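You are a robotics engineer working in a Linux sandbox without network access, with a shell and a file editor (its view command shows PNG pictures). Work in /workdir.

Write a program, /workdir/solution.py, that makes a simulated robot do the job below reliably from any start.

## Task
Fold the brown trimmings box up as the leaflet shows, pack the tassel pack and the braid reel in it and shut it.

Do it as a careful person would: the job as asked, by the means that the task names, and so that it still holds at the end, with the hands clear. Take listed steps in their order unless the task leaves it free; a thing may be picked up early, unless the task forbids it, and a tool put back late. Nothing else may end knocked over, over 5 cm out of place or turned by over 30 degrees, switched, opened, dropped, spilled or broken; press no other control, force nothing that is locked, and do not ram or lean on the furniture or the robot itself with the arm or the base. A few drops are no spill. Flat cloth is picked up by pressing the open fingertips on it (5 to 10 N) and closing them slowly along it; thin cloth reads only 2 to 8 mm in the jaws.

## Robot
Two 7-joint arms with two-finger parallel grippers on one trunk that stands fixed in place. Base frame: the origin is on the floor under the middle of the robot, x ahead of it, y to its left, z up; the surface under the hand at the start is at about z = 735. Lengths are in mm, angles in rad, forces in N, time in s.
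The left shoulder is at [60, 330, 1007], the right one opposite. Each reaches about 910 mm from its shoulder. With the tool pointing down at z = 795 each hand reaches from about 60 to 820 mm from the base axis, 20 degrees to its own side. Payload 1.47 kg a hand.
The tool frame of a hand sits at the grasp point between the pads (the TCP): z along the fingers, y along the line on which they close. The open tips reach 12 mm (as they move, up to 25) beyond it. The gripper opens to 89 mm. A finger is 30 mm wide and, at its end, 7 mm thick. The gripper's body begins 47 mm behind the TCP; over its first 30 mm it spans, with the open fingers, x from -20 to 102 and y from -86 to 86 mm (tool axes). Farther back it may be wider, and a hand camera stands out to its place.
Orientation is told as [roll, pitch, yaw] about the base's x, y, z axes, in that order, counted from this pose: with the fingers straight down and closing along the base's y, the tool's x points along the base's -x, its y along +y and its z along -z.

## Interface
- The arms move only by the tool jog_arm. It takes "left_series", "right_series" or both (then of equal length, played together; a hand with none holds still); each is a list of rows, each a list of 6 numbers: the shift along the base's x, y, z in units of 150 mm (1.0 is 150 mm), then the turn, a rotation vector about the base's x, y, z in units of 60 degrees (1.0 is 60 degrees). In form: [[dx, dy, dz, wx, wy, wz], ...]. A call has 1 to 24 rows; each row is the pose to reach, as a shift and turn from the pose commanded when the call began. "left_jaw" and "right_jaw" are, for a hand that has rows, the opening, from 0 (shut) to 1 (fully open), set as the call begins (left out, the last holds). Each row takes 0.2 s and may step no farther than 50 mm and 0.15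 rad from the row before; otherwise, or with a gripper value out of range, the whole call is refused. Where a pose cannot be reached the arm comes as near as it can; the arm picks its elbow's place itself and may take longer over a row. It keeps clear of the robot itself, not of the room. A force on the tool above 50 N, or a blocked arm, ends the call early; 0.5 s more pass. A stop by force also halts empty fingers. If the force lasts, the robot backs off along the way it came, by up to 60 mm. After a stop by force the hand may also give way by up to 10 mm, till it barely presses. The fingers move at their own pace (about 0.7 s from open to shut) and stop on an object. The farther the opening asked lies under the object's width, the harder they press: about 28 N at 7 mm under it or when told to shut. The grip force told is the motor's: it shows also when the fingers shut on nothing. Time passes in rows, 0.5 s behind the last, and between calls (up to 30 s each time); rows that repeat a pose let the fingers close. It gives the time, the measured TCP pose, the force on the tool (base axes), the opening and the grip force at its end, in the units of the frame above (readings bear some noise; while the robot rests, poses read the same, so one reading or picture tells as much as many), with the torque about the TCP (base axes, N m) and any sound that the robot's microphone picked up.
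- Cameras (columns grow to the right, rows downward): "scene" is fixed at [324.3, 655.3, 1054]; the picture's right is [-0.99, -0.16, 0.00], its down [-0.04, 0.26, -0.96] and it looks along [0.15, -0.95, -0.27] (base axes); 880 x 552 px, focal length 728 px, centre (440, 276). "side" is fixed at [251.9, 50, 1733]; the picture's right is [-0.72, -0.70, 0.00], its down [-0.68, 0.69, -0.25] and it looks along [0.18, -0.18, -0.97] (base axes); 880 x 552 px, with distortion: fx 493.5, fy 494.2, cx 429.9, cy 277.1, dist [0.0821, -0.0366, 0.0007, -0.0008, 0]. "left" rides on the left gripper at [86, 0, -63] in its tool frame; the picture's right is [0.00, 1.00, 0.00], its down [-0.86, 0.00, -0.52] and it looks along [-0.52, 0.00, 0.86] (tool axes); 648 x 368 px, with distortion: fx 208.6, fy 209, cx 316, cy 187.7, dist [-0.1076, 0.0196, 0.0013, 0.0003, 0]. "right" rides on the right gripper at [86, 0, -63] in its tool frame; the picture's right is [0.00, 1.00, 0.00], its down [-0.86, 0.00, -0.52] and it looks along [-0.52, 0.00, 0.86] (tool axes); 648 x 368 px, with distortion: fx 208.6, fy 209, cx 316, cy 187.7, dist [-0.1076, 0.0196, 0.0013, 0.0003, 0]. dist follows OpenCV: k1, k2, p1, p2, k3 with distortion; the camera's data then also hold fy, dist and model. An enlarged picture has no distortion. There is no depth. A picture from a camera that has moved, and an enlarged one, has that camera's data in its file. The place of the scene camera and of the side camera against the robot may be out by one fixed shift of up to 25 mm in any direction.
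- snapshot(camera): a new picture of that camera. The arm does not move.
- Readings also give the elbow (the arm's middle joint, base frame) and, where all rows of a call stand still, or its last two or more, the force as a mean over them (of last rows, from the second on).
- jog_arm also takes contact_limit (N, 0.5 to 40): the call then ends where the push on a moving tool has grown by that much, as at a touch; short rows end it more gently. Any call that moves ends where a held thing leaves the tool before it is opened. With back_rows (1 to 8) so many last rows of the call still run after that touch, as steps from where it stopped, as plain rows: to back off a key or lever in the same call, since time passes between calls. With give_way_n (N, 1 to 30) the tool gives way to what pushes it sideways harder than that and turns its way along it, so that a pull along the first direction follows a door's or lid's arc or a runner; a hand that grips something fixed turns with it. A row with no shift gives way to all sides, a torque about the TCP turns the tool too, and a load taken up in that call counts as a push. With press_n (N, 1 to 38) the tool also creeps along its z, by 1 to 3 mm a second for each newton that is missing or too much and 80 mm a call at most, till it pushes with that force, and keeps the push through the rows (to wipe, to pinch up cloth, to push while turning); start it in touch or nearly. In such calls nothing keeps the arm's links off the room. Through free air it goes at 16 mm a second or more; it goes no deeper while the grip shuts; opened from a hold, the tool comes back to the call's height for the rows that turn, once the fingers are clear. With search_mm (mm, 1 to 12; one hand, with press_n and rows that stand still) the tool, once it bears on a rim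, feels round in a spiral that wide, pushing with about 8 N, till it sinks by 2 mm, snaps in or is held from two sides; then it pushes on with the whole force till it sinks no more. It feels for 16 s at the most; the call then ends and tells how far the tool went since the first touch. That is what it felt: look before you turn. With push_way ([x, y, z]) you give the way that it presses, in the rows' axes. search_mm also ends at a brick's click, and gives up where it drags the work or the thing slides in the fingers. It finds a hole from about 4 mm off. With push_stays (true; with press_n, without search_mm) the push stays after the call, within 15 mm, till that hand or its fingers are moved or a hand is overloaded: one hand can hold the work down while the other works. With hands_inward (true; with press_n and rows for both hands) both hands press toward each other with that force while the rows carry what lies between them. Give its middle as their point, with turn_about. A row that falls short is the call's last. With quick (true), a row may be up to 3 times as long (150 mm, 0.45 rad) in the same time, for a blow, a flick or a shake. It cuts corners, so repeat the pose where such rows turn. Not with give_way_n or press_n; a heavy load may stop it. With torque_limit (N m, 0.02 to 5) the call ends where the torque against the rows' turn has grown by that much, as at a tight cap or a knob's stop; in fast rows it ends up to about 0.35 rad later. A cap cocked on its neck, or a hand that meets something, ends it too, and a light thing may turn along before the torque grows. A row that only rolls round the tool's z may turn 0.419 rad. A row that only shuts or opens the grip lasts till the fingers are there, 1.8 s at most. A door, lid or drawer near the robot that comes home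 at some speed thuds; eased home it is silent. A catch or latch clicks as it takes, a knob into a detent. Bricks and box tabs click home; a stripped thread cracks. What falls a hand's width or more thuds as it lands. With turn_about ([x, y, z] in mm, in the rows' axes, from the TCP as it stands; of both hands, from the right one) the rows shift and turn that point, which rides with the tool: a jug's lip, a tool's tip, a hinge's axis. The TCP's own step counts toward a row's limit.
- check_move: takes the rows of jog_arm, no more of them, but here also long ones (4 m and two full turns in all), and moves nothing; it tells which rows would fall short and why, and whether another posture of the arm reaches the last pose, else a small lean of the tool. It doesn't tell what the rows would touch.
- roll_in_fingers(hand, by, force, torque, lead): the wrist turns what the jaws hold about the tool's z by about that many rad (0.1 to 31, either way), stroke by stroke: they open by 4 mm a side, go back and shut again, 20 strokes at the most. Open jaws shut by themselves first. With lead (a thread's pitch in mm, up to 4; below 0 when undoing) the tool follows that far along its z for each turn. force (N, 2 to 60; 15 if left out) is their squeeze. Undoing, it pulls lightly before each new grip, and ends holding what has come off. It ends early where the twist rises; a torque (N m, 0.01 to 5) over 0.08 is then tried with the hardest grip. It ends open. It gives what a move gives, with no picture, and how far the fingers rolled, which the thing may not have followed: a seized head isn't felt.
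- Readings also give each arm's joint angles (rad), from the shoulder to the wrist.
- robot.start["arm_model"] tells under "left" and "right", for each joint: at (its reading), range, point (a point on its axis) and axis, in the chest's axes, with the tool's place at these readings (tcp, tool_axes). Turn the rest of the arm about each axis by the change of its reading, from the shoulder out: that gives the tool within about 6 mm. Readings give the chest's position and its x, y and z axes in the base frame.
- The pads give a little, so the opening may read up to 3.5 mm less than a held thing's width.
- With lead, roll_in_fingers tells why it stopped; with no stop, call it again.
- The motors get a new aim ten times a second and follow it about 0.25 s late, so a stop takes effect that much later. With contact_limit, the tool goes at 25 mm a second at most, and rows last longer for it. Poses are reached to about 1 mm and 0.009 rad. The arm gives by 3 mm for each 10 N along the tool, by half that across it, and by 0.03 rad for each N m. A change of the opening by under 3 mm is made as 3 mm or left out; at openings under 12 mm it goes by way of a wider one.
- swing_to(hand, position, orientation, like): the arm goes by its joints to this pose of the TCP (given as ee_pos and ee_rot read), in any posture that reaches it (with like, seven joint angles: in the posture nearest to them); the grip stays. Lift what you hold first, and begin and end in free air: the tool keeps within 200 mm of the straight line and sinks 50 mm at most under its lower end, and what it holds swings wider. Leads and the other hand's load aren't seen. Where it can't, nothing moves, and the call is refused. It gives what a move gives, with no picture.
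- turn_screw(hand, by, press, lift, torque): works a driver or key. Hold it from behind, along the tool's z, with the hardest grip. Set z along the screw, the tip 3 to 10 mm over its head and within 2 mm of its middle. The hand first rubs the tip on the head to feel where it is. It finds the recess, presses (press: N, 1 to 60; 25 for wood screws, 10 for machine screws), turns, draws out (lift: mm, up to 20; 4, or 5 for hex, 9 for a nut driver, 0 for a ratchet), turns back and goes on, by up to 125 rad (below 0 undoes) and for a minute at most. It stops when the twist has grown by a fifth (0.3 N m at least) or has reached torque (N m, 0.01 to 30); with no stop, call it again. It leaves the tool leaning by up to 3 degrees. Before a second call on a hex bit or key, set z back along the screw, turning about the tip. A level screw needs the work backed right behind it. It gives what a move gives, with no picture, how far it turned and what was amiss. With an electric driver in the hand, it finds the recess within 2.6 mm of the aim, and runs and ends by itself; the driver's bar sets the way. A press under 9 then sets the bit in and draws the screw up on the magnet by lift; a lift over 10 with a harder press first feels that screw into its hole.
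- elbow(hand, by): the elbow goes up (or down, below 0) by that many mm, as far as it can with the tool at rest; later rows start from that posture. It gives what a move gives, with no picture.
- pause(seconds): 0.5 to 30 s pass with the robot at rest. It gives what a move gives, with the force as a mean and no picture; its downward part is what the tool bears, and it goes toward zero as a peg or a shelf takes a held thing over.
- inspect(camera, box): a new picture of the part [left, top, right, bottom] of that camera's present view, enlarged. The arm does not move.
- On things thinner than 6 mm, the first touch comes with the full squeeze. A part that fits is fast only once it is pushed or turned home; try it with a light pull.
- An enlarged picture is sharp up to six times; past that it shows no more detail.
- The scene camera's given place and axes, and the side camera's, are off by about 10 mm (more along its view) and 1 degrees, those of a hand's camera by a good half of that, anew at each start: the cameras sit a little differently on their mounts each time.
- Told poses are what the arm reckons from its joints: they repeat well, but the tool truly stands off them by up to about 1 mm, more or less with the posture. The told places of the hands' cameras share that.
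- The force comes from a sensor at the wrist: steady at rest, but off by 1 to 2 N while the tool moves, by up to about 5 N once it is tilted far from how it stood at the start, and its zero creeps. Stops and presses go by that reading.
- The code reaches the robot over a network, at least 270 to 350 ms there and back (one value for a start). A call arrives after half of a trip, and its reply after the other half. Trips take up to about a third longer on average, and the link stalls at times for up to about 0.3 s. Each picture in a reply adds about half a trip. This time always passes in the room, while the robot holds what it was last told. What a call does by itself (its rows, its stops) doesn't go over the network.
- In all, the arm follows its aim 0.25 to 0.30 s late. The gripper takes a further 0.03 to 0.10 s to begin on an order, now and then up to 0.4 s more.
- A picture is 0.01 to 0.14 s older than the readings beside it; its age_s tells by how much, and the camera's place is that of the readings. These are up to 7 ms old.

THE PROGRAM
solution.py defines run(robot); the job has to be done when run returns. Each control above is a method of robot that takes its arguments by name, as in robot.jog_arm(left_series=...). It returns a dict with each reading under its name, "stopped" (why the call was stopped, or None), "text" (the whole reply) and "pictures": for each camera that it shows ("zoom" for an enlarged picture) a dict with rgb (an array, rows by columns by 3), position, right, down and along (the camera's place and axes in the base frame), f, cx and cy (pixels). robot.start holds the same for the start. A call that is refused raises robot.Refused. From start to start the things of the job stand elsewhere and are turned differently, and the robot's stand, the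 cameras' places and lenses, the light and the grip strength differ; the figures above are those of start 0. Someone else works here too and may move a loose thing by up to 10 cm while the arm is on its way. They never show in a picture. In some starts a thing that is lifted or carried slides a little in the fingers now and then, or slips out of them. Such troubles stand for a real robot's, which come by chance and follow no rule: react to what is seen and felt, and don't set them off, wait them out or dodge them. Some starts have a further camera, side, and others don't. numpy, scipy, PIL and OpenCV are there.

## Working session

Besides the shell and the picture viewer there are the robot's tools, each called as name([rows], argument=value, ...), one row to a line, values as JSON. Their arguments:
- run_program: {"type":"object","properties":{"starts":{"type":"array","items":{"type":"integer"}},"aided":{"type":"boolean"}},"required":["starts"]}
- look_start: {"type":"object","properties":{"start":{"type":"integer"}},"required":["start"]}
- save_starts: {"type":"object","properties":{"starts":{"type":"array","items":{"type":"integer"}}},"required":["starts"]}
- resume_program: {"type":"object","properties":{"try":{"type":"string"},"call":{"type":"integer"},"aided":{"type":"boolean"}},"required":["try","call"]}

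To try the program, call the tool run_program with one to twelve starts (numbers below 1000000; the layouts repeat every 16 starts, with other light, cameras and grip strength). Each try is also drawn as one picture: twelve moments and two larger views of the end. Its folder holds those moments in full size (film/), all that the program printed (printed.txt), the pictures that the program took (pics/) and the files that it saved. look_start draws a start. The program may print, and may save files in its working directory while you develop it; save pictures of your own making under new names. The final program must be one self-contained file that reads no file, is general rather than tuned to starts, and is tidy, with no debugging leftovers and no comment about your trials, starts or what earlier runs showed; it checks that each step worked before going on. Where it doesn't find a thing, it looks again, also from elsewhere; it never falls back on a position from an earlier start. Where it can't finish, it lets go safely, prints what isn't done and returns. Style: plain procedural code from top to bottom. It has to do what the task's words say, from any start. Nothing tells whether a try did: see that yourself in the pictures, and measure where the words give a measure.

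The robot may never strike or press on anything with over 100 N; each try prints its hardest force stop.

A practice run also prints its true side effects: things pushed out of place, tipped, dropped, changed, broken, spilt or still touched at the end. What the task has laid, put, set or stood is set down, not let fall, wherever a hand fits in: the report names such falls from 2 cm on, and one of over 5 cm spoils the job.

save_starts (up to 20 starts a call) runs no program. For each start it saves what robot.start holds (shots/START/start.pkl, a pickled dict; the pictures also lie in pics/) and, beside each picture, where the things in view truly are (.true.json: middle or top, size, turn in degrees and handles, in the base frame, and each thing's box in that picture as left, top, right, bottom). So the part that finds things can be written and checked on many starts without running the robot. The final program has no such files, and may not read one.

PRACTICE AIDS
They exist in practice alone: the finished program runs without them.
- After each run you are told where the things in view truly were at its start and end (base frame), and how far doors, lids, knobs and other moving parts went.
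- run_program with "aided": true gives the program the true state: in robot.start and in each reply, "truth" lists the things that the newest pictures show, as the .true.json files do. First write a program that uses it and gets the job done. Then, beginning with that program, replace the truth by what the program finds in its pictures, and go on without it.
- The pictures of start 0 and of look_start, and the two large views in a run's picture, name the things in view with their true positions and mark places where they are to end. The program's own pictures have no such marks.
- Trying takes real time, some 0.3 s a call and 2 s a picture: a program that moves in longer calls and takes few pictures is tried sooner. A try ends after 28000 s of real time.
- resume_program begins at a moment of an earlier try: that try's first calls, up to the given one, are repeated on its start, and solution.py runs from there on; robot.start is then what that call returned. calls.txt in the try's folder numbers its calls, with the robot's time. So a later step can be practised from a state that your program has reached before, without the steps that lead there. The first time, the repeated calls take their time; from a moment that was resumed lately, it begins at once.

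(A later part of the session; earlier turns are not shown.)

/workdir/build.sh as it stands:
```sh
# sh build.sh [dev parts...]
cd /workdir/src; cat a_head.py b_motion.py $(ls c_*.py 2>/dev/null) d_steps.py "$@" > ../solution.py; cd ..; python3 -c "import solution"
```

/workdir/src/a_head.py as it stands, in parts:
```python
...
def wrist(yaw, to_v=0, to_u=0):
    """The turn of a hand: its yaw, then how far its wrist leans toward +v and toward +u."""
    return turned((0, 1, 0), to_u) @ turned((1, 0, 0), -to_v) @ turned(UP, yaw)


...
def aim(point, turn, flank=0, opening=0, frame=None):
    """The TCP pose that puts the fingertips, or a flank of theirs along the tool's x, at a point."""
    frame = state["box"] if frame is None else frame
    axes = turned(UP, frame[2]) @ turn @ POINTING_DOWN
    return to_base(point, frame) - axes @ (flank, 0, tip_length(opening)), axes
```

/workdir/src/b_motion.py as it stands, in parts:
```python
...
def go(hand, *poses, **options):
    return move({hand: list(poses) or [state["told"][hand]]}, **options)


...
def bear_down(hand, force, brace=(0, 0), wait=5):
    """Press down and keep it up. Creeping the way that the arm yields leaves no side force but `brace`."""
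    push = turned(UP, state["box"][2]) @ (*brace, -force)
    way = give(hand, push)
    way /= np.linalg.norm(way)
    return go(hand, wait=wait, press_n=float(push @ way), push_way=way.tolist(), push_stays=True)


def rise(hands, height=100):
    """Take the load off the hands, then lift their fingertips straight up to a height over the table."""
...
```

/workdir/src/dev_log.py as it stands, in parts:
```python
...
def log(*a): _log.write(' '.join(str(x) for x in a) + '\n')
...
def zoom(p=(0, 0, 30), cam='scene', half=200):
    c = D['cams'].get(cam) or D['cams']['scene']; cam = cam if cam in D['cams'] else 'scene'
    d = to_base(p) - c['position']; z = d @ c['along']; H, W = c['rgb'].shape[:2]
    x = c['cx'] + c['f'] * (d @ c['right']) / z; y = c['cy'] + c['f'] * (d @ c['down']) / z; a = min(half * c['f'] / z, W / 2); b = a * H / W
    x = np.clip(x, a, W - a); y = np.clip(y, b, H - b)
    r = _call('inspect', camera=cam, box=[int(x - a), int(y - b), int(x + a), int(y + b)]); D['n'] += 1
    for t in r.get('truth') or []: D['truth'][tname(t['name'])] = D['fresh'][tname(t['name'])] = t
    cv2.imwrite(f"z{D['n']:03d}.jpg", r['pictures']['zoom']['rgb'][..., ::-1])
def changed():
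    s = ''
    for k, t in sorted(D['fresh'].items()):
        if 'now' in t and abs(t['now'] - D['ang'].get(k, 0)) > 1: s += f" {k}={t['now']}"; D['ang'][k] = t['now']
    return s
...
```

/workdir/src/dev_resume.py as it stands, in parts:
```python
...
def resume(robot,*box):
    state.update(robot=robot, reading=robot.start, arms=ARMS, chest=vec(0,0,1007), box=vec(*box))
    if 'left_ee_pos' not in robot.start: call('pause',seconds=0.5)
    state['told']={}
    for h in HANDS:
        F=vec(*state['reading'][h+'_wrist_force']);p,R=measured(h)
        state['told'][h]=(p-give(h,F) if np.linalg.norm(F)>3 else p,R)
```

```bash
cd /workdir/src && ls && cat dev_log.py dev_truth.py dev_resume.py dev_x.py; cat ../top.py ../mont.py ../tr.py
```

```text
a_head.py
b_motion.py
d_steps.py
dev_log.py
dev_resume.py
dev_truth.py
dev_x.py


# ================================================================ DEV: logging and dataset
import pickle, time as _time, traceback
np.set_printoptions(suppress=True); _log = open('log.txt', 'w', buffering=1); D = {'n': 0, 'truth': {}, 'fresh': {}, 't0': _time.time(), 'ang': {}}
def log(*a): _log.write(' '.join(str(x) for x in a) + '\n')
def tname(n):
    n = n.replace('brown trimmings box', '').strip() or 'base'
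    return n.replace('left', 'far').replace('right', 'near').replace('lid wing', 'wing').replace('lid flap', 'flap')
KNOWN = ('time', 'left_', 'right_', 'chest', 'left joints allow', 'right joints allow', 'stops so far')
_call = call
def call(control, **k):
    who = [f.name for f in traceback.extract_stack()[:-1] if f.name not in ('move', 'go', '<lambda>', 'call', '<listcomp>', '<dictcomp>')][-2:]
    try: r = _call(control, **k)
    except Exception as e:
        log('REFUSED', control, who, str(e)[:300]); raise
    D['n'] += 1
    for t in r.get('truth') or []:
        if control in ('snapshot', 'inspect'): D['truth'][tname(t['name'])] = D['fresh'][tname(t['name'])] = t
    if control in ('snapshot', 'inspect'):
        c = dict(list(r['pictures'].values())[0]); c['rgb'] = cv2.imencode('.png', c['rgb'])[1]
        pickle.dump(dict(cam=k['camera'], pic=c, truth={tname(t['name']): t for t in r.get('truth') or []}, who=who, stage=D.get('stage'),
                         hands={h: (*measured(h), opening_of(h)) for h in HANDS}, box=state.get('box'), angles=dict(state.get('angles', {}))), open(f"p{D['n']:03d}.pkl", 'wb'))
    elif control != 'check_move':
        s = f"[{D['n']}] {r['time']:.0f}s {'/'.join(who)}{'' if control == 'jog_arm' else ' ' + control}:"
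        for h in HANDS:
            B = turned(UP, state['box'][2]) if 'box' in state else np.eye(3); F = vec(*r[h + '_wrist_force']) @ B
            if h + '_series' in k or k.get('hand') == h or np.linalg.norm(F) > 3:
                p = to_box(fingertip(h)) if 'box' in state else fingertip(h)
                q = np.array(r[h + '_joint angles']); lo, hi = np.transpose(state['arms'][h]['range']); m = np.minimum(q - lo, hi - q)
                s += f" {h[0].upper()}{p.round(1).tolist()} F{F.round(0).astype(int).tolist()}" + (f" w{opening_of(h)}" if opening_of(h) > .5 else '') + (f" LIM q{m.argmin() + 1}={np.degrees(q[m.argmin()]):.0f}" if m.min() < .12 else '')
        log(s.replace(', ', ','), ' | '.join(l[:160] for l in r['text'].split('\n') if not l.startswith(KNOWN)))
    return r
LOC = {'back wall': (0, -76.64), 'front wall': (0, 76.7), 'far side': (91.5, 0), 'near side': (-91.5, 0)}
def true_frame(T):
    a = [LOC[k] for k in LOC if k in T]; b = [T[k]['pivot'][:2] for k in LOC if k in T]
    if 'base' in T: a.append((0, 0)); b.append(T['base']['centre'][:2])
    if len(a) < 3: return None
    a = np.array(a); b = np.array(b); a0 = a - a.mean(0); b0 = b - b.mean(0)
    th = np.degrees(np.arctan2((a0[:, 0] * b0[:, 1] - a0[:, 1] * b0[:, 0]).sum(), (a0 * b0).sum()))
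    return vec(*(b.mean(0) - turned(UP, th)[:2, :2] @ a.mean(0)), th)
def zoom(p=(0, 0, 30), cam='scene', half=200):
    c = D['cams'].get(cam) or D['cams']['scene']; cam = cam if cam in D['cams'] else 'scene'
    d = to_base(p) - c['position']; z = d @ c['along']; H, W = c['rgb'].shape[:2]
    x = c['cx'] + c['f'] * (d @ c['right']) / z; y = c['cy'] + c['f'] * (d @ c['down']) / z; a = min(half * c['f'] / z, W / 2); b = a * H / W
    x = np.clip(x, a, W - a); y = np.clip(y, b, H - b)
    r = _call('inspect', camera=cam, box=[int(x - a), int(y - b), int(x + a), int(y + b)]); D['n'] += 1
    for t in r.get('truth') or []: D['truth'][tname(t['name'])] = D['fresh'][tname(t['name'])] = t
    cv2.imwrite(f"z{D['n']:03d}.jpg", r['pictures']['zoom']['rgb'][..., ::-1])
def changed():
    s = ''
    for k, t in sorted(D['fresh'].items()):
        if 'now' in t and abs(t['now'] - D['ang'].get(k, 0)) > 1: s += f" {k}={t['now']}"; D['ang'][k] = t['now']
    return s
_run = run
def run(robot):
    D['cams'] = robot.start.get('pictures') or {}
    if 'scene' not in D['cams']: D['cams'] = robot.snapshot(camera='scene')['pictures']
    for t in robot.start.get('truth') or []: D['truth'][tname(t['name'])] = t
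    try: _run(robot)
    except Exception as e:
        log('EXC', traceback.format_exc()[-900:]); zoom()
    log('real seconds', round(_time.time() - D['t0']))
def print(*a):
    log('SAY', *a)
    if 'box' in state: D['fresh'] = {}; zoom(); log('   NOW', changed())
_look = None
def look():
    D['fresh'] = {}
    for h in HANDS: call('snapshot', camera=h)
    if true_frame(D['fresh']) is None or len([1 for t in D['fresh'].values() if 'now' in t]) < 13: call('snapshot', camera='scene') if 'box' not in state else zoom((0,-50,40),half=260)
    f = true_frame(D['fresh'])
    if f is not None: state['box'] = f
    state.setdefault('angles', {k[0]: 0 for k in STEPS}).update({k: t['now'] for k, t in D['fresh'].items() if 'now' in t})
    log('   LOOK', state['box'].round(1), changed())
def find_things():
    call('snapshot', camera='left')
    state['things'] = {k: (*D['truth'][k]['centre'][:2], D['truth'][k]['foot_top_z'][1] - TABLE, D['truth'][k]['yaw']) for k in ('tassel pack', 'braid reel')}
    log('   THINGS', state['things'])
_look = look
def look():
    n = D['n']; _look()
    pickle.dump(dict(box=state['box'], angles=dict(state['angles']), fresh=D['fresh']), open(f"t{n + 1:03d}.pkl", 'wb'))
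ARMS={'left': {'at': [0.07069, 0.16581, 0.46321, 1.8319, -0.08029, 1.16256, -2.58082], 'range': [[-3.05433, 3.05433], [-2.02458, 2.05949], [-3.05433, 3.05433], [-0.05236, 3.15905], [-3.05433, 3.05433], [-1.65806, 3.10669], [-3.05433, 3.05433]], 'point': [[60.0, 330.0, 0.0], [60.0, 330.0, 0.0], [108.2, 326.6, 289.0], [152.8, 299.9, 281.2], [448.3, 121.8, 216.1], [448.3, 121.8, 216.1], [512.7, 81.4, 119.1]], 'axis': [[0.0, 0.0, -1.0], [0.0707, 0.9975, 0.0], [-0.1646, 0.0117, -0.9863], [0.5028, 0.8612, -0.0737], [-0.7773, 0.4879, 0.3972], [0.5316, 0.847, -0.0001], [0.0003, -0.0001, 1.0]], 'slides': [False, False, False, False, False, False, False], 'tcp': [512.6, 81.4, -30.7], 'tool_axes': [[-1.0, -0.0003, 0.0003], [-0.0003, 1.0, 0.0001], [-0.0003, 0.0001, -1.0]]}, 'right': {'at': [-0.97791, -0.66113, 0.69516, 2.1869, 0.40177, 1.49557, 2.71503], 'range': [[-3.05433, 3.05433], [-2.02458, 2.05949], [-3.05433, 3.05433], [-0.05236, 3.15905], [-3.05433, 3.05433], [-1.65806, 3.10669], [-3.05433, 3.05433]], 'point': [[60.0, -330.0, 0.0], [60.0, -330.0, 0.0], [-40.5, -180.8, 231.3], [5.2, -188.4, 256.0], [333.5, -304.0, 302.6], [333.5, -304.0, 302.6], [402.9, -335.8, 205.9]], 'axis': [[0.0, 0.0, 1.0], [0.8294, 0.5587, 0.0], [-0.343, 0.5092, 0.7893], [0.3545, 0.8484, -0.3932], [0.9082, -0.4125, -0.0713], [0.4133, 0.9106, -0.0034], [0.0021, -0.0047, -1.0]], 'slides': [False, False, False, False, False, False, False], 'tcp': [403.2, -336.5, 56.1], 'tool_axes': [[-1.0, -0.0004, -0.0021], [-0.0004, 1.0, -0.0047], [0.0021, -0.0047, -1.0]]}}
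def resume(robot,*box):
    state.update(robot=robot, reading=robot.start, arms=ARMS, chest=vec(0,0,1007), box=vec(*box))
    if 'left_ee_pos' not in robot.start: call('pause',seconds=0.5)
    state['told']={}
    for h in HANDS:
        F=vec(*state['reading'][h+'_wrist_force']);p,R=measured(h)
        state['told'][h]=(p-give(h,F) if np.linalg.norm(F)>3 else p,R)
def _run(robot):
    resume(robot,405.4,-106.6,1);state.update(board_edge=90,work_x=408)
    look();state['angles']['place']=1;work()
import pickle,numpy as np,cv2
from mont import mont
def proj(c,p):
    d=p-np.array(c['position']);z=d@c['along'];x=d@c['right']/z;y=d@c['down']/z
    if c.get('dist') is not None:
        k1,k2,p1,p2,k3=c['dist'];r=x*x+y*y;g=1+k1*r+k2*r*r+k3*r**3
        x,y=x*g+2*p1*x*y+p2*(r+2*x*x),y*g+p1*(r+2*y*y)+2*p2*x*y
    return c['cx']+c['f']*x,c['cy']+c.get('fy',c['f'])*y
if __name__=='__main__':
  ims=[]
  for n in range(16):
    s=pickle.load(open(f'shots/{n}/start.pkl','rb'));c=s['pictures']['side']
    y,x=np.meshgrid(np.arange(450,-750,-3.),np.arange(900,90,-3.))
    a,b=proj(c,np.stack([x,y,0*x+735],-1));im=cv2.remap(c['rgb'][...,::-1],a.astype('f4'),b.astype('f4'),cv2.INTER_LINEAR)
    for X in(200,400,600,800): 
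        for Y in range(-600,500,200): cv2.circle(im,(int((450-Y)/3),int((900-X)/3)),2,(0,0,255),-1)
    ims.append(im)
  mont(ims,'v/a.png',4)
import sys,cv2,numpy as np
def mont(files,out,cols=2,scale=1.0,labels=None):
    ims=[cv2.imread(f) if isinstance(f,str) else f for f in files]
    ims=[cv2.resize(i,None,fx=scale,fy=scale,interpolation=cv2.INTER_AREA if scale<1 else cv2.INTER_CUBIC) for i in ims]
    h=max(i.shape[0] for i in ims); w=max(i.shape[1] for i in ims)
    rows=(len(ims)+cols-1)//cols
    M=np.zeros((rows*h,cols*w,3),np.uint8)
    for k,i in enumerate(ims):
        r,c=divmod(k,cols); M[r*h:r*h+i.shape[0],c*w:c*w+i.shape[1]]=i
        l=labels[k] if labels else (files[k].split('/')[-1] if isinstance(files[k],str) else str(k))
        cv2.putText(M,l,(c*w+4,r*h+14),0,0.45,(0,0,0),3);cv2.putText(M,l,(c*w+4,r*h+14),0,0.45,(0,255,255),1)
    cv2.imwrite(out,M)
if __name__=='__main__':
    mont(sys.argv[4:],sys.argv[1],int(sys.argv[2]),float(sys.argv[3]))
import json,glob,pickle,sys
def truth(n):
    d={}
    for f in glob.glob(f'shots/{n}/pics/*.true.json'):
        for t in json.load(open(f))['things']: d[t['name']]=t
    return d
if __name__=='__main__':
  for n in range(16):
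    d=truth(n); s=pickle.load(open(f'shots/{n}/start.pkl','rb'))
    print('==',n, s['left_ee_pos'],s['right_ee_pos'],s['chest position'], s['pictures']['scene']['position'], s['pictures'].get('side',{}).get('position'))
    for k,t in d.items():
        if 'moves' not in t: print('  ',k,{a:b for a,b in t.items() if a not in('name','box')})
    print('   ',[k.replace('brown trimmings box ','') for k,t in d.items() if 'moves' in t])
```

```bash
cd /workdir && ls runs; ls runs/030*; ls runs/029_start8 runs/029_start8/film; sed -n 120,175p runs/029_start8/calls.txt | cut -c1-200
```

```text
002_start9
003_start2
004_start4
005_start4
006_start4
007_start4
008_start4
009_start4
010_start4
011_start4
012_start4
013_start4
014_start4
015_start4
016_start4
017_start4
018_start4
019_start4
020_start4
021_start4
022_start4
023_start4
024_start4
025_start4
026_start0
026_start14
026_start5
027_start0
027_start14
027_start5
028_start0
029_start0
029_start14
029_start6
029_start8
029_start9
030_start8
calls.txt
film
film.png
log.txt
p001.pkl
p002.pkl
p005.pkl
p006.pkl
p025.pkl
p026.pkl
pics
printed.txt
solution.py
t001.pkl
t005.pkl
t025.pkl
z003.jpg
z007.jpg
z021.jpg
z027.jpg
z045.jpg
z047.jpg
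runs/029_start8:
calls.txt
film
film.png
log.txt
p004.pkl
p005.pkl
p006.pkl
p007.pkl
p011.pkl
p012.pkl
p017.pkl
p018.pkl
p038.pkl
p039.pkl
p051.pkl
p052.pkl
p072.pkl
p073.pkl
p085.pkl
p086.pkl
p098.pkl
p099.pkl
p111.pkl
p112.pkl
p125.pkl
p126.pkl
p155.pkl
p156.pkl
p160.pkl
p161.pkl
p184.pkl
p185.pkl
p189.pkl
p190.pkl
pics
printed.txt
solution.py
t004.pkl
t011.pkl
t017.pkl
t038.pkl
t051.pkl
t072.pkl
t085.pkl
t098.pkl
t111.pkl
t125.pkl
t155.pkl
t160.pkl
t184.pkl
t189.pkl
z013.jpg
z019.jpg
z040.jpg
z053.jpg
z074.jpg
z087.jpg
z100.jpg
z113.jpg
z127.jpg
z157.jpg
z162.jpg
z186.jpg
z191.jpg

runs/029_start8/film:
00_0s.png
01_17s.png
02_34s.png
03_64s.png
04_89s.png
05_106s.png
06_135s.png
07_165s.png
08_209s.png
09_261s.png
10_310s.png
11_374s.png
120 242.9 s pause
121 245.2 s jog_arm
122 247.8 s jog_arm
123 249.3 s jog_arm
124 253.5 s swing_to
125 253.9 s snapshot
126 254.4 s snapshot
127 254.9 s inspect
128 257.4 s jog_arm
129 258.8 s jog_arm
130 260.9 s jog_arm
131 262.2 s jog_arm
132 263.3 s jog_arm
133 265.1 s jog_arm
134 266.6 s jog_arm
135 267.7 s jog_arm
136 271.8 s jog_arm
137 273.5 s jog_arm
138 276.8 s jog_arm
139 279.3 s jog_arm
140 281.7 s jog_arm
141 284.3 s jog_arm
142 286.8 s jog_arm
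143 287.9 s jog_arm
144 290.0 s jog_arm
145 292.6 s jog_arm
146 295.7 s jog_arm
147 298.4 s jog_arm
148 301.1 s jog_arm
149 302.9 s jog_arm
150 304.6 s jog_arm
151 306.2 s jog_arm
152 307.9 s jog_arm
153 309.5 s jog_arm
154 313.2 s swing_to
155 313.6 s snapshot
156 314.1 s snapshot
157 314.6 s inspect
158 316.0 s jog_arm
159 319.8 s swing_to
160 320.2 s snapshot
161 320.7 s snapshot
162 321.2 s inspect
163 322.9 s jog_arm
164 324.4 s jog_arm
165 326.5 s jog_arm
166 328.0 s jog_arm
167 331.3 s jog_arm
168 333.8 s jog_arm
169 336.4 s jog_arm
170 338.9 s jog_arm
171 341.4 s jog_arm
172 342.5 s jog_arm
173 344.5 s jog_arm
174 346.5 s jog_arm
175 348.8 s jog_arm
```

```bash
cd /workdir && sed -n '/^\[128\]/,/^\[186\]/p' runs/029_start8/log.txt | cut -c1-260; cat runs/030_start8/log.txt | cut -c1-260
```

```text
[128] 257s work/fold_front: L[-0.1,211.8,110.0] F[0,0,0] R[0.5,-35.7,100.2] F[-1,0,0] 
[129] 259s fold_front/hold_down: R[-0.7,-35.8,7.6] F[-1,0,0] 
[130] 261s hold_down/bear_down: R[-1.4,-36.2,3.7] F[-1,-2,27] 
[131] 262s work/fold_front: L[0.0,211.5,40.0] F[0,0,0] R[-1.4,-36.1,3.7] F[-1,-1,27] 
[132] 263s fold_front/lift_edge: L[-0.6,211.5,5.5] F[0,0,0] R[-1.4,-36.2,3.7] F[-1,-2,28] 
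[133] 265s lift_edge/press: L[-0.1,211.4,0.4] F[-1,2,5] R[-1.4,-36.1,3.7] F[0,-2,27] 
[134] 267s fold_front/lift_edge: L[0.6,206.4,0.6] F[0,11,8] R[-1.3,-36.2,3.7] F[0,-2,27] 
[135] 268s fold_front/lift_edge: L[0.7,206.3,0.7] F[0,11,4] R[-1.3,-36.2,3.7] F[-1,-2,27] 
[136] 272s fold_front/lift_edge: L[0.5,169.2,82.1] F[-1,5,2] R[-1.3,-35.6,3.7] F[0,-2,27] 
[137] 274s work/fold_front: L[-0.3,214.3,12.2] F[0,0,0] R[-1.3,-35.6,3.7] F[-1,-2,27] 
[138] 277s work/fold_front: L[0.1,93.7,98.0] F[1,2,2] R[-1.3,-35.8,3.7] F[-1,-2,27] 
[139] 279s work/fold_front: L[0.3,33.5,65.8] F[-2,8,12] R[-1.3,-35.8,3.7] F[0,-3,27] 
[140] 282s work/fold_front: L[2.9,16.3,51.4] F[1,2,12] R[-1.3,-35.8,3.7] F[0,-2,27] 
[141] 284s work/fold_front: L[-0.4,24.7,29.5] F[0,-2,4] R[-1.3,-35.8,3.7] F[-1,-2,28] 
[142] 287s work/fold_front: L[-1.7,45.4,18.9] F[0,-13,4] R[-1.5,-33.0,3.5] F[0,2,27] 
[143] 288s work/fold_front: L[-0.3,50.2,11.2] F[0,-5,5] R[-1.5,-32.9,3.5] F[0,2,27] 
[144] 290s fold_front/bear_down: L[-1.2,55.4,2.7] F[0,-1,23] R[-1.5,-32.9,3.5] F[0,1,26] 
[145] 293s fold_front/rise: L[-1.2,55.4,2.7] F[-2,1,26] R[-1.8,-32.7,108.3] F[-1,0,0] 
[146] 296s work/fold_front: L[-1.2,55.4,2.7] F[-1,0,25] R[63.3,71.5,69.3] F[-1,0,0] 
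[147] 298s fold_front/press: L[-1.1,55.4,2.6] F[-1,0,25] R[65.0,70.4,35.2] F[-5,-5,14] 
[148] 301s fold_front/press: L[-1.0,55.5,2.6] F[0,0,24] R[66.6,69.8,32.0] F[-12,-7,32] 
[149] 303s fold_front/rise: L[-0.8,55.6,2.7] F[-1,0,25] R[63.9,70.8,99.4] F[-1,0,0] 
[150] 305s work/fold_front: L[-0.8,55.6,2.7] F[-1,1,26] R[64.6,-60.3,119.4] F[0,0,-1] 
[151] 306s fold_front/rise: L[-1.1,57.3,15.7] F[0,0,0] 
[152] 308s work/fold_front: L[-1.0,34.7,110.1] F[0,1,-1] 
[153] 310s stand_by/travel: L[3.0,122.0,157.2] F[0,0,0] R[0.4,-110.9,159.2] F[0,0,0] 
[154] 313s travel/swing swing_to: L[-0.2,110.1,160.2] F[0,0,0] 
   LOOK [ 405.4 -106.6    1. ]  far front ear=85.1 far side=87.3 front wall=50.8 inner wall=70.6 near front ear=85.4 near side=87.7 wall top=30.7
[158] 316s stand_by/travel: L[-3.4,97.8,162.8] F[0,0,0] R[-0.2,-109.3,160.6] F[0,0,0] 
[159] 320s travel/swing swing_to: L[0.5,110.1,160.0] F[0,0,0] 
   LOOK [ 405.4 -106.6    1. ] 
[163] 323s work/fold_front: L[-0.2,211.9,110.0] F[0,0,0] R[-0.3,-34.2,100.6] F[-1,0,0] 
[164] 324s fold_front/hold_down: R[0.2,-34.2,7.1] F[0,0,0] 
[165] 326s hold_down/bear_down: R[-1.2,-34.7,3.5] F[-1,-2,27] 
[166] 328s work/fold_front: L[-0.1,213.8,12.4] F[0,0,1] R[-1.2,-34.7,3.5] F[-1,-3,29] 
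[167] 331s work/fold_front: L[-0.3,92.3,96.9] F[0,0,0] R[-1.2,-34.7,3.5] F[-1,-3,27] 
[168] 334s work/fold_front: L[-0.2,31.3,59.9] F[0,0,0] R[-1.3,-34.6,3.5] F[-1,-3,27] 
[169] 336s work/fold_front: L[-0.1,18.7,41.2] F[0,0,0] R[-1.3,-34.6,3.5] F[-1,-3,27] 
[170] 339s work/fold_front: L[-0.6,27.7,25.5] F[0,0,0] R[-1.2,-34.6,3.5] F[-1,-3,27] 
[171] 341s work/fold_front: L[-0.7,56.8,12.9] F[-1,0,1] R[-1.3,-34.5,3.5] F[-1,-2,27] 
[172] 342s work/fold_front: L[-0.6,54.3,7.1] F[0,0,1] R[-1.3,-34.5,3.5] F[-1,-3,28] 
[173] 344s fold_front/bear_down: L[-0.8,55.6,2.6] F[1,0,24] R[-1.3,-34.5,3.5] F[0,-3,26] 
[174] 346s fold_front/rise: L[-0.8,55.6,2.6] F[0,0,24] R[-4.3,-35.6,108.8] F[-1,0,-1] 
[175] 349s work/fold_front: L[-0.8,55.6,2.6] F[0,0,25] R[66.2,72.7,69.2] F[0,0,0] 
[176] 351s fold_front/press: L[-0.8,55.6,2.6] F[0,0,24] R[66.1,73.1,66.5] F[-6,-2,15] 
[177] 354s fold_front/press: L[-0.4,55.7,2.7] F[1,0,24] R[66.7,74.7,65.3] F[-12,-4,31] 
[178] 356s fold_front/rise: L[-0.4,55.8,2.6] F[1,0,24] R[65.0,74.0,97.6] F[-1,0,0] 
[179] 357s work/fold_front: L[-0.4,55.7,2.6] F[0,1,25] R[65.5,-60.1,120.4] F[-1,0,-1] 
[180] 359s fold_front/rise: L[-1.2,57.2,16.3] F[0,0,0] 
[181] 361s work/fold_front: L[0.0,34.8,110.4] F[0,1,0] 
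[182] 362s stand_by/travel: L[3.3,121.6,157.3] F[0,1,0] R[1.0,-110.4,160.1] F[0,0,0] 
[183] 366s travel/swing swing_to: L[-0.2,109.6,159.8] F[0,0,0] 
   LOOK [ 405.6 -105.6    1. ]  far front ear=82.4 front wall=40.2 near front ear=82.7
[187] 369s stand_by/travel: L[-4.2,97.7,162.8] F[0,0,0] R[1.0,-109.9,159.6] F[-1,0,0] 
[188] 372s travel/swing swing_to: L[0.2,110.0,159.8] F[0,0,0] 
   LOOK [ 405.6 -105.6    1. ] 
real seconds 722
   LOOK [ 405.4 -106.6    1. ]  far back ear=76.9 far front ear=85.1 far side=87.3 front wall=50.8 inner wall=70.6 near back ear=80.1 near front ear=85.4 near side=87.7 wall top=30.7
[4] 323s stand_by/travel: L[-0.9,109.6,160.0] F[0,1,0] R[0.6,-109.4,160.2] F[0,0,0] 
   LOOK [ 405.4 -106.6    1. ] 
[8] 326s work/fold_front: L[-15.8,213.8,119.8] F[0,1,0] R[-15.0,-34.2,99.8] F[-1,0,0] 
[9] 328s fold_front/hold_down: R[-14.0,-34.9,6.6] F[0,0,0] 
[10] 330s hold_down/bear_down: R[-15.3,-35.1,3.7] F[0,-2,30] 
[11] 331s work/fold_front: L[-16.1,213.7,9.7] F[1,0,0] R[-15.3,-35.1,3.7] F[-1,-2,30] 
[12] 335s work/fold_front: L[-15.8,54.8,114.5] F[0,0,0] R[-15.3,-35.0,3.7] F[0,-2,30] 
[13] 338s work/fold_front: L[-15.5,34.9,54.0] F[0,1,0] R[-15.3,-34.9,3.7] F[0,-2,30] 
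[14] 341s work/fold_front: L[-16.0,28.2,25.6] F[0,0,0] R[-15.3,-34.9,3.7] F[0,-2,30] 
[15] 344s work/fold_front: L[-15.5,55.1,16.8] F[0,0,0] R[-15.4,-34.9,3.7] F[0,-2,30] 
[16] 345s fold_front/insist: L[-14.9,52.8,17.1] F[0,0,0] R[-15.3,-35.1,3.7] F[0,-2,30] 
[17] 346s work/fold_front: L[-15.2,53.3,7.9] F[0,0,1] R[-15.3,-35.1,3.7] F[0,-2,30] 
[18] 348s fold_front/bear_down: L[-16.0,54.7,2.8] F[1,2,21] R[-15.2,-35.0,3.7] F[0,-2,30] 
[19] 350s fold_front/rise: L[-16.0,54.7,2.8] F[1,2,21] R[-17.0,-35.7,11.4] F[-1,0,0] 
[20] 351s work/fold_front: R[38.9,-34.8,12.0] F[1,1,0] stopped in row 3 (left hand): the force on the tool passed its limit at 50 N (the readings are from after the stop); the commanded pose is now the measured one
SAY front wall: a move was stopped: stopped in row 3 (left hand): the force on the tool passed its limit at 50 N (the readings are from after the stop); the commanded pose is now the measured one
   NOW  far back ear=63.6 far front ear=81.5 far side=79.3 front wall=39.7 inner wall=81.1 near front ear=81.6 near side=86.0 wall top=33.6
[22] 354s let_go/rise: R[34.5,-35.7,129.0] F[-1,0,0] 
[23] 356s let_go/rise: L[-11.2,49.7,142.9] F[0,0,0] 
[24] 357s stand_by/travel: L[0.1,110.1,159.3] F[0,0,1] R[0.1,-109.8,159.6] F[-1,0,0] 
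   LOOK [415.2 -98.    7.5]  far front ear=78.6 front wall=40.9 inner wall=70.5 wall top=31.3
[28] 361s work/fold_front: L[-14.3,212.9,119.7] F[0,1,0] R[-14.9,-34.7,99.4] F[-1,0,0] 
[29] 362s fold_front/hold_down: R[-14.2,-35.4,6.9] F[0,0,0] 
[30] 364s hold_down/bear_down: R[-15.4,-35.2,3.8] F[-1,-2,31] 
[31] 366s work/fold_front: L[-14.6,213.5,9.6] F[0,1,0] R[-15.4,-35.2,3.7] F[-1,-2,30] 
[32] 370s work/fold_front: L[-15.2,55.3,115.0] F[0,0,0] R[-15.4,-35.1,3.7] F[-1,-2,32] 
[33] 373s work/fold_front: L[-15.3,34.7,54.1] F[0,0,0] R[-15.4,-35.1,3.7] F[-1,-2,31] 
[34] 376s work/fold_front: L[-14.8,28.5,26.3] F[0,0,0] R[-15.4,-35.1,3.7] F[-1,-2,31] 
[35] 379s work/fold_front: L[-14.4,54.8,17.4] F[0,0,1] R[-15.4,-35.1,3.7] F[-1,-2,31] 
[36] 380s fold_front/insist: L[-14.7,53.7,16.4] F[2,0,1] R[-15.4,-35.1,3.7] F[-1,-2,31] 
[37] 382s work/fold_front: L[-15.0,53.2,7.2] F[1,0,1] R[-15.4,-35.1,3.7] F[-1,-2,31] 
[38] 384s fold_front/bear_down: L[-16.0,53.8,3.3] F[2,0,20] R[-15.4,-35.1,3.7] F[-1,-2,31] 
[39] 385s fold_front/rise: L[-16.1,53.9,3.1] F[2,0,20] R[-17.8,-35.8,10.7] F[-1,0,-1] 
[40] 387s work/fold_front: L[-13.7,55.7,2.6] F[3,2,20] R[60.2,49.0,8.8] F[-1,-2,3] 
[41] 389s work/fold_front: L[-13.8,55.7,2.6] F[3,3,21] R[58.2,64.1,7.1] F[-1,-1,1] 
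[42] 391s fold_front/bear_down: L[-13.8,55.6,2.6] F[3,3,21] R[59.1,64.8,4.0] F[1,-4,20] 
[43] 393s fold_front/rise: L[-13.7,57.0,10.5] F[0,0,0] R[59.1,64.9,4.0] F[0,-4,20] 
[44] 394s work/fold_front: L[-15.2,48.0,23.4] F[0,0,0] R[59.1,65.0,3.9] F[0,-4,20] left hand out of reach, approached as far as the arm can: row 2 (row 2: the arm would meet the other arm; short by 19.0 mm and 0.0 rad)
SAY front wall: a pose was out of reach
   NOW  far back ear=150.8 far front ear=88.3 far side=91.9 near front ear=78.4 near side=83.1
[46] 396s let_go/rise: L[-14.7,48.3,25.4] F[0,0,0] R[59.1,65.1,4.0] F[1,-4,20] left hand out of reach, approached as far as the arm can: row 3 (row 3: the arm would meet the other arm; short by 35.0 mm and 0.0 rad)
EXC "solution.py", line 187, in go
    return move({hand: list(poses) or [state["told"][hand]]}, **options)
  File "solution.py", line 178, in move
    raise RuntimeError("a pose was out of reach")
RuntimeError: a pose was out of reach

During handling of the above exception, another exception occurred:

Traceback (most recent call last):
  File "solution.py", line 677, in run
    try: _run(robot)
         ~~~~^^^^^^^
  File "solution.py", line 711, in _run
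    look();state['angles']['place']=1;work()
                                      ~~~~^^
  File "solution.py", line 617, in work
    let_go()
    ~~~~~~^^
  File "solution.py", line 563, in let_go
    rise([hand], 130)
    ~~~~^^^^^^^^^^^^^
  File "solution.py", line 226, in rise
    move(paths)
    ~~~~^^^^^^^
  File "solution.py", line 178, in move
    raise RuntimeError("a pose was out of reach")
RuntimeError: a pose was out of reach

real seconds 710
```

View /workdir/runs/030_start8/film.png

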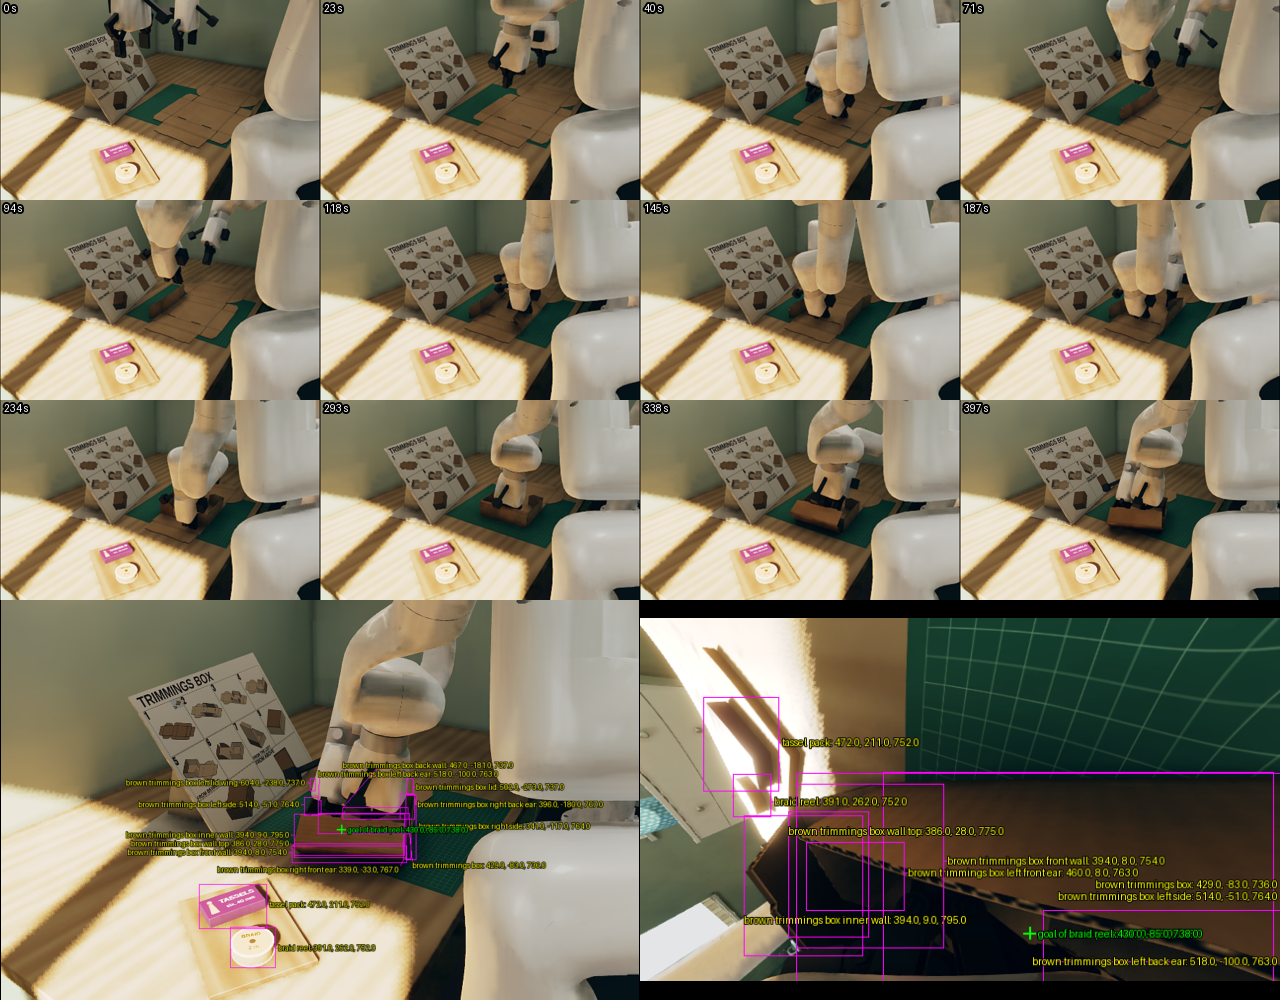

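```bash
cd /workdir && ls runs/019_start4 runs/019_start4/pics | head -40; python3 mont.py v/a.png 2 0.8 runs/030_start8/z021.jpg runs/030_start8/z045.jpg runs/030_start8/z003.jpg runs/029_start8/film/01_17s.png
cat > src/dev_x.py <<'EOF'
def now(**k):
    D['fresh']={};zoom(**k);log('   NOW',changed())
def _run(robot):
    resume(robot,407.2,-144.5,0)
    now(p=(0,70,60),half=130)
    def inside(v,z,lean): return aim((0,v,z),wrist(270,to_u=lean))
    rise(['left'],8)
    go('left',inside(54,12,-8),inside(54,28,-25),step=6)
    now(p=(0,70,60),half=130)
    for f in (10,20,30,36):
        bear_down('left',f,wait=8)
        now(p=(0,70,60),half=130)
    rise(['left'],40)
    go('left',inside(40,40,-25),inside(40,120,-8))
    now(p=(0,70,60),half=130)
EOF
sh build.sh dev_log.py dev_truth.py dev_resume.py dev_x.py
```

```text
runs/019_start4:
calls.txt
film
film.png
log.txt
pics
printed.txt
solution.py
z011_scene.jpg
z014_side.jpg
z016_side.jpg
z018_side.jpg
z020_side.jpg
z023_side.jpg
z027_scene.jpg
z031_right.jpg

runs/019_start4/pics:
151_scene.json
151_scene.png
152_zoom.json
152_zoom.png
154_side.json
154_side.png
155_zoom.json
155_zoom.png
157_zoom.json
157_zoom.png
159_zoom.json
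159_zoom.png
161_zoom.json
161_zoom.png
165_zoom.json
165_zoom.png
169_zoom.json
169_zoom.png
172_right.json
172_right.png
173_zoom.json
173_zoom.png
```

View /workdir/v/a.png

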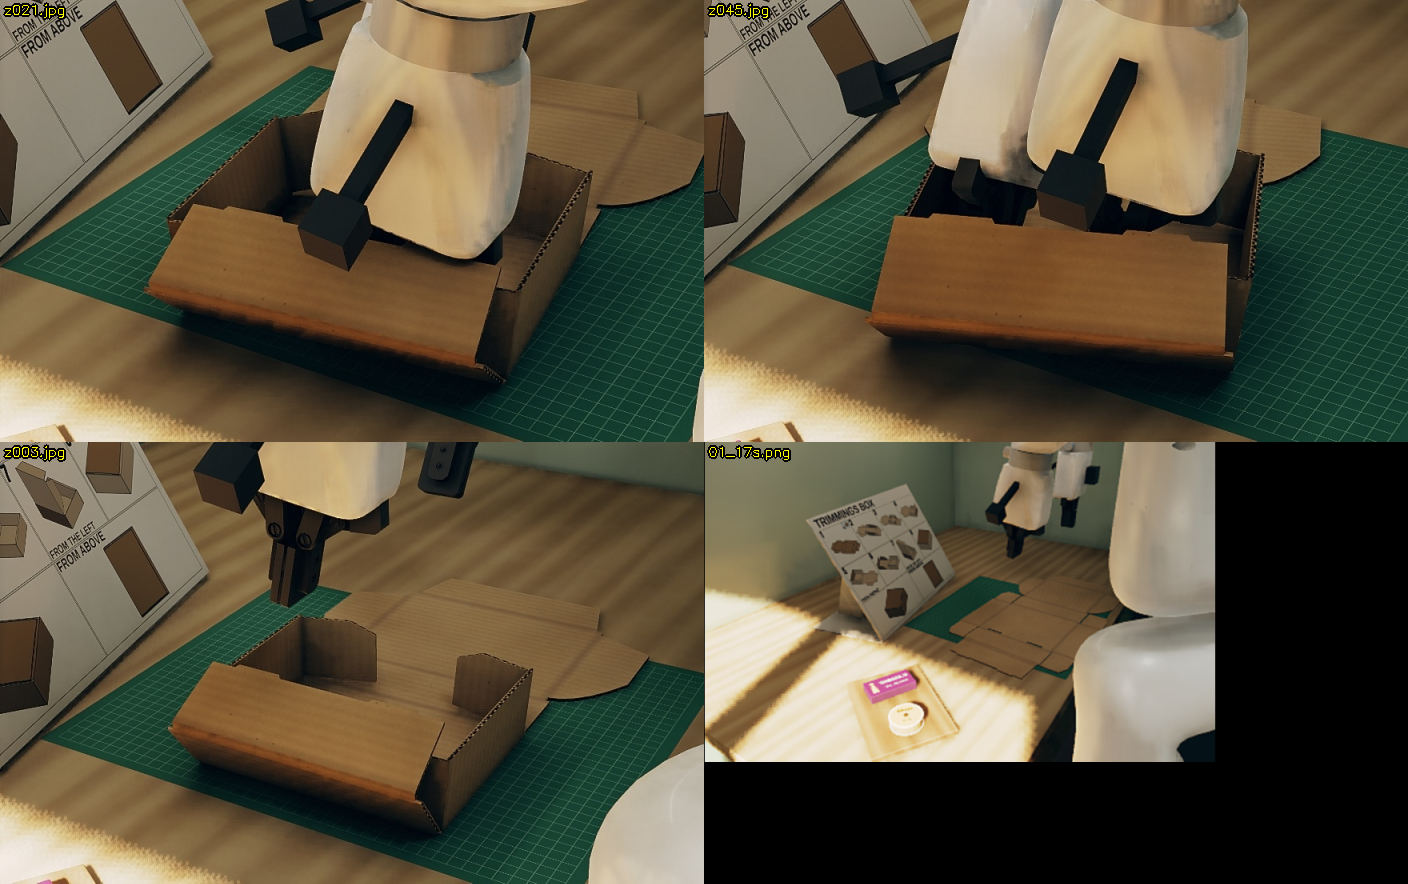

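resume_program(try="029_start8", call=144, aided=true)

```text
start 8: the program ran to its end; ended at 312 s after 16 calls; force stops 0; side effects: tr box is still touched; picture: runs/031_start8/film.png
truly, at the start (base frame, mm): brown trimmings box middle [360.0, -148.0, 736.0], turned 176.0 degrees; tassel pack middle [472.0, 211.0, 752.0], turned -116.0 degrees; brown trimmings box inside top [360.0, -150.0, 738.0], turned 176.0 degrees; braid reel middle [391.0, 262.0, 752.0], turned -132.0 degrees; brown trimmings box left side middle [479.0, -157.0, 736.0], turned to -0.0 degrees (shut 90.0, open 0.0); brown trimmings box left front ear middle [486.0, -54.0, 736.0], turned to -0.0 degrees (shut 90.0, open 0.0); brown trimmings box left back ear middle [472.0, -259.0, 736.0], turned to 0.0 degrees (shut 90.0, open 0.0); brown trimmings box front wall middle [368.0, -44.0, 736.0], turned to -0.0 degrees (shut 90.0, open 0.0); brown trimmings box back wall middle [353.0, -252.0, 736.0], turned to -0.0 degrees (shut 90.0, open 0.0); brown trimmings box wall top middle [370.0, -13.0, 736.0], turned to -0.0 degrees (shut 90.0, open 0.0); brown trimmings box inner wall middle [372.0, 17.0, 736.0], turned to -0.0 degrees (shut 90.0, open 0.0); trimmings board middle [434.0, 235.0, 739.0], turned -122.0 degrees; brown trimmings box right side middle [242.0, -140.0, 736.0], turned to -0.0 degrees (shut 90.0, open 0.0); brown trimmings box right front ear middle [249.0, -38.0, 736.0], turned to -0.0 degrees (shut 90.0, open 0.0); brown trimmings box left lid wing middle [454.0, -362.0, 736.0], turned to 0.0 degrees (shut 90.0, open 0.0); box folding leaflet middle [735.0, -96.0, 868.0], turned -79.0 degrees
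truly, at the end (base frame, mm): brown trimmings box middle [406.0, -141.0, 736.0], turned -180.0 degrees; tassel pack middle [472.0, 211.0, 752.0], turned -116.0 degrees; brown trimmings box inside top [406.0, -143.0, 738.0], turned -180.0 degrees; braid reel middle [391.0, 262.0, 752.0], turned -132.0 degrees; brown trimmings box back wall middle [407.0, -246.0, 737.0], turned to 0.4 degrees (shut 90.0, open 0.0); brown trimmings box right back ear middle [344.0, -220.0, 764.0], turned to 80.3 degrees (shut 90.0, open 0.0); brown trimmings box left back ear middle [470.0, -221.0, 764.0], turned to 77.1 degrees (shut 90.0, open 0.0); brown trimmings box wall top middle [406.0, -68.0, 792.0], turned to 77.2 degrees (shut 90.0, open 0.0); brown trimmings box right side middle [314.0, -142.0, 764.0], turned to 88.8 degrees (shut 90.0, open 0.0); brown trimmings box left side middle [498.0, -141.0, 764.0], turned to 88.8 degrees (shut 90.0, open 0.0); brown trimmings box inner wall middle [406.0, -72.0, 766.0], turned to 101.9 degrees (shut 90.0, open 0.0); brown trimmings box front wall middle [406.0, -65.0, 764.0], turned to 89.6 degrees (shut 90.0, open 0.0); brown trimmings box right front ear middle [343.0, -69.0, 765.0], turned to 89.6 degrees (shut 90.0, open 0.0); brown trimmings box left front ear middle [468.0, -67.0, 765.0], turned to 89.6 degrees (shut 90.0, open 0.0); brown trimmings box lid middle [408.0, -345.0, 737.0], turned to -0.4 degrees (shut 90.0, open 0.0); brown trimmings box right lid wing middle [300.0, -349.0, 737.0], turned to 0.1 degrees (shut 90.0, open 0.0)
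truly, parts that move: brown trimmings box left side turns from 90 (shut) to 0 (open) degrees: -0 at the start, -0 to 146.8 on the way, 88.8 at the end; brown trimmings box left front ear turns from 90 (shut) to 0 (open) degrees: -0 at the start, -27.9 to 134.9 on the way, 89.6 at the end; brown trimmings box left back ear turns from 90 (shut) to 0 (open) degrees: 0 at the start, -27.9 to 133.2 on the way, 77.1 at the end; brown trimmings box front wall turns from 90 (shut) to 0 (open) degrees: -0 at the start, -0 to 91.8 on the way, 89.6 at the end; brown trimmings box back wall turns from 90 (shut) to 0 (open) degrees: -0 at the start, -0 to 0.4 on the way, 0.4 at the end; brown trimmings box wall top turns from 90 (shut) to 0 (open) degrees: -0 at the start, -0.7 to 82.1 on the way, 77.2 at the end; brown trimmings box inner wall turns from 90 (shut) to 0 (open) degrees: -0 at the start, -0.3 to 121 on the way, 101.9 at the end; brown trimmings box right side turns from 90 (shut) to 0 (open) degrees: -0 at the start, -0 to 147.1 on the way, 88.8 at the end
```

```bash
cd /workdir && cat runs/031_start8/log.txt | cut -c1-260; python3 mont.py v/a.png 3 0.55 runs/031_start8/z*.jpg
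```

```text
   NOW  far back ear=77.1 far front ear=89.8 far side=87.8 front wall=90.2 inner wall=117.5 near back ear=80.3 near front ear=89.8 near side=87.8 wall top=57.3
[2] 293s _run/rise: L[-2.4,52.7,4.9] F[0,-2,-1] R[-1.6,-36.5,3.6] F[0,2,27] 
[3] 294s run/_run: L[0.2,52.7,29.4] F[0,-4,0] LIM q7=175 R[-1.6,-36.5,3.6] F[-1,1,27] 
   NOW  inner wall=120.1 wall top=51.8
[5] 298s _run/bear_down: L[-0.4,55.7,19.0] F[1,-6,4] LIM q7=176 R[-1.6,-36.5,3.6] F[0,2,27] 
   NOW  wall top=58.1
[7] 301s _run/bear_down: L[-2.7,55.9,11.8] F[3,-9,15] LIM q7=174 R[-1.6,-36.4,3.6] F[0,2,27] 
   NOW  inner wall=118.3 wall top=60.9
[9] 304s _run/bear_down: L[-3.5,56.3,8.9] F[4,-12,23] LIM q7=173 R[-1.7,-36.3,3.6] F[0,2,27] 
   NOW  inner wall=100.0 wall top=80.3
[11] 307s _run/bear_down: L[-4.1,56.3,8.1] F[4,-13,29] LIM q7=172 R[-1.8,-36.1,3.6] F[0,2,27] 
   NOW  inner wall=98.3 wall top=82.1
[13] 309s _run/rise: L[-2.3,56.7,38.0] F[1,-3,-2] R[-1.9,-35.9,3.7] F[-1,2,27] 
[14] 312s run/_run: L[-0.2,41.0,118.9] F[0,0,0] R[-1.9,-35.9,3.7] F[-1,2,27] 
   NOW  inner wall=101.9 wall top=77.2
real seconds 593
```

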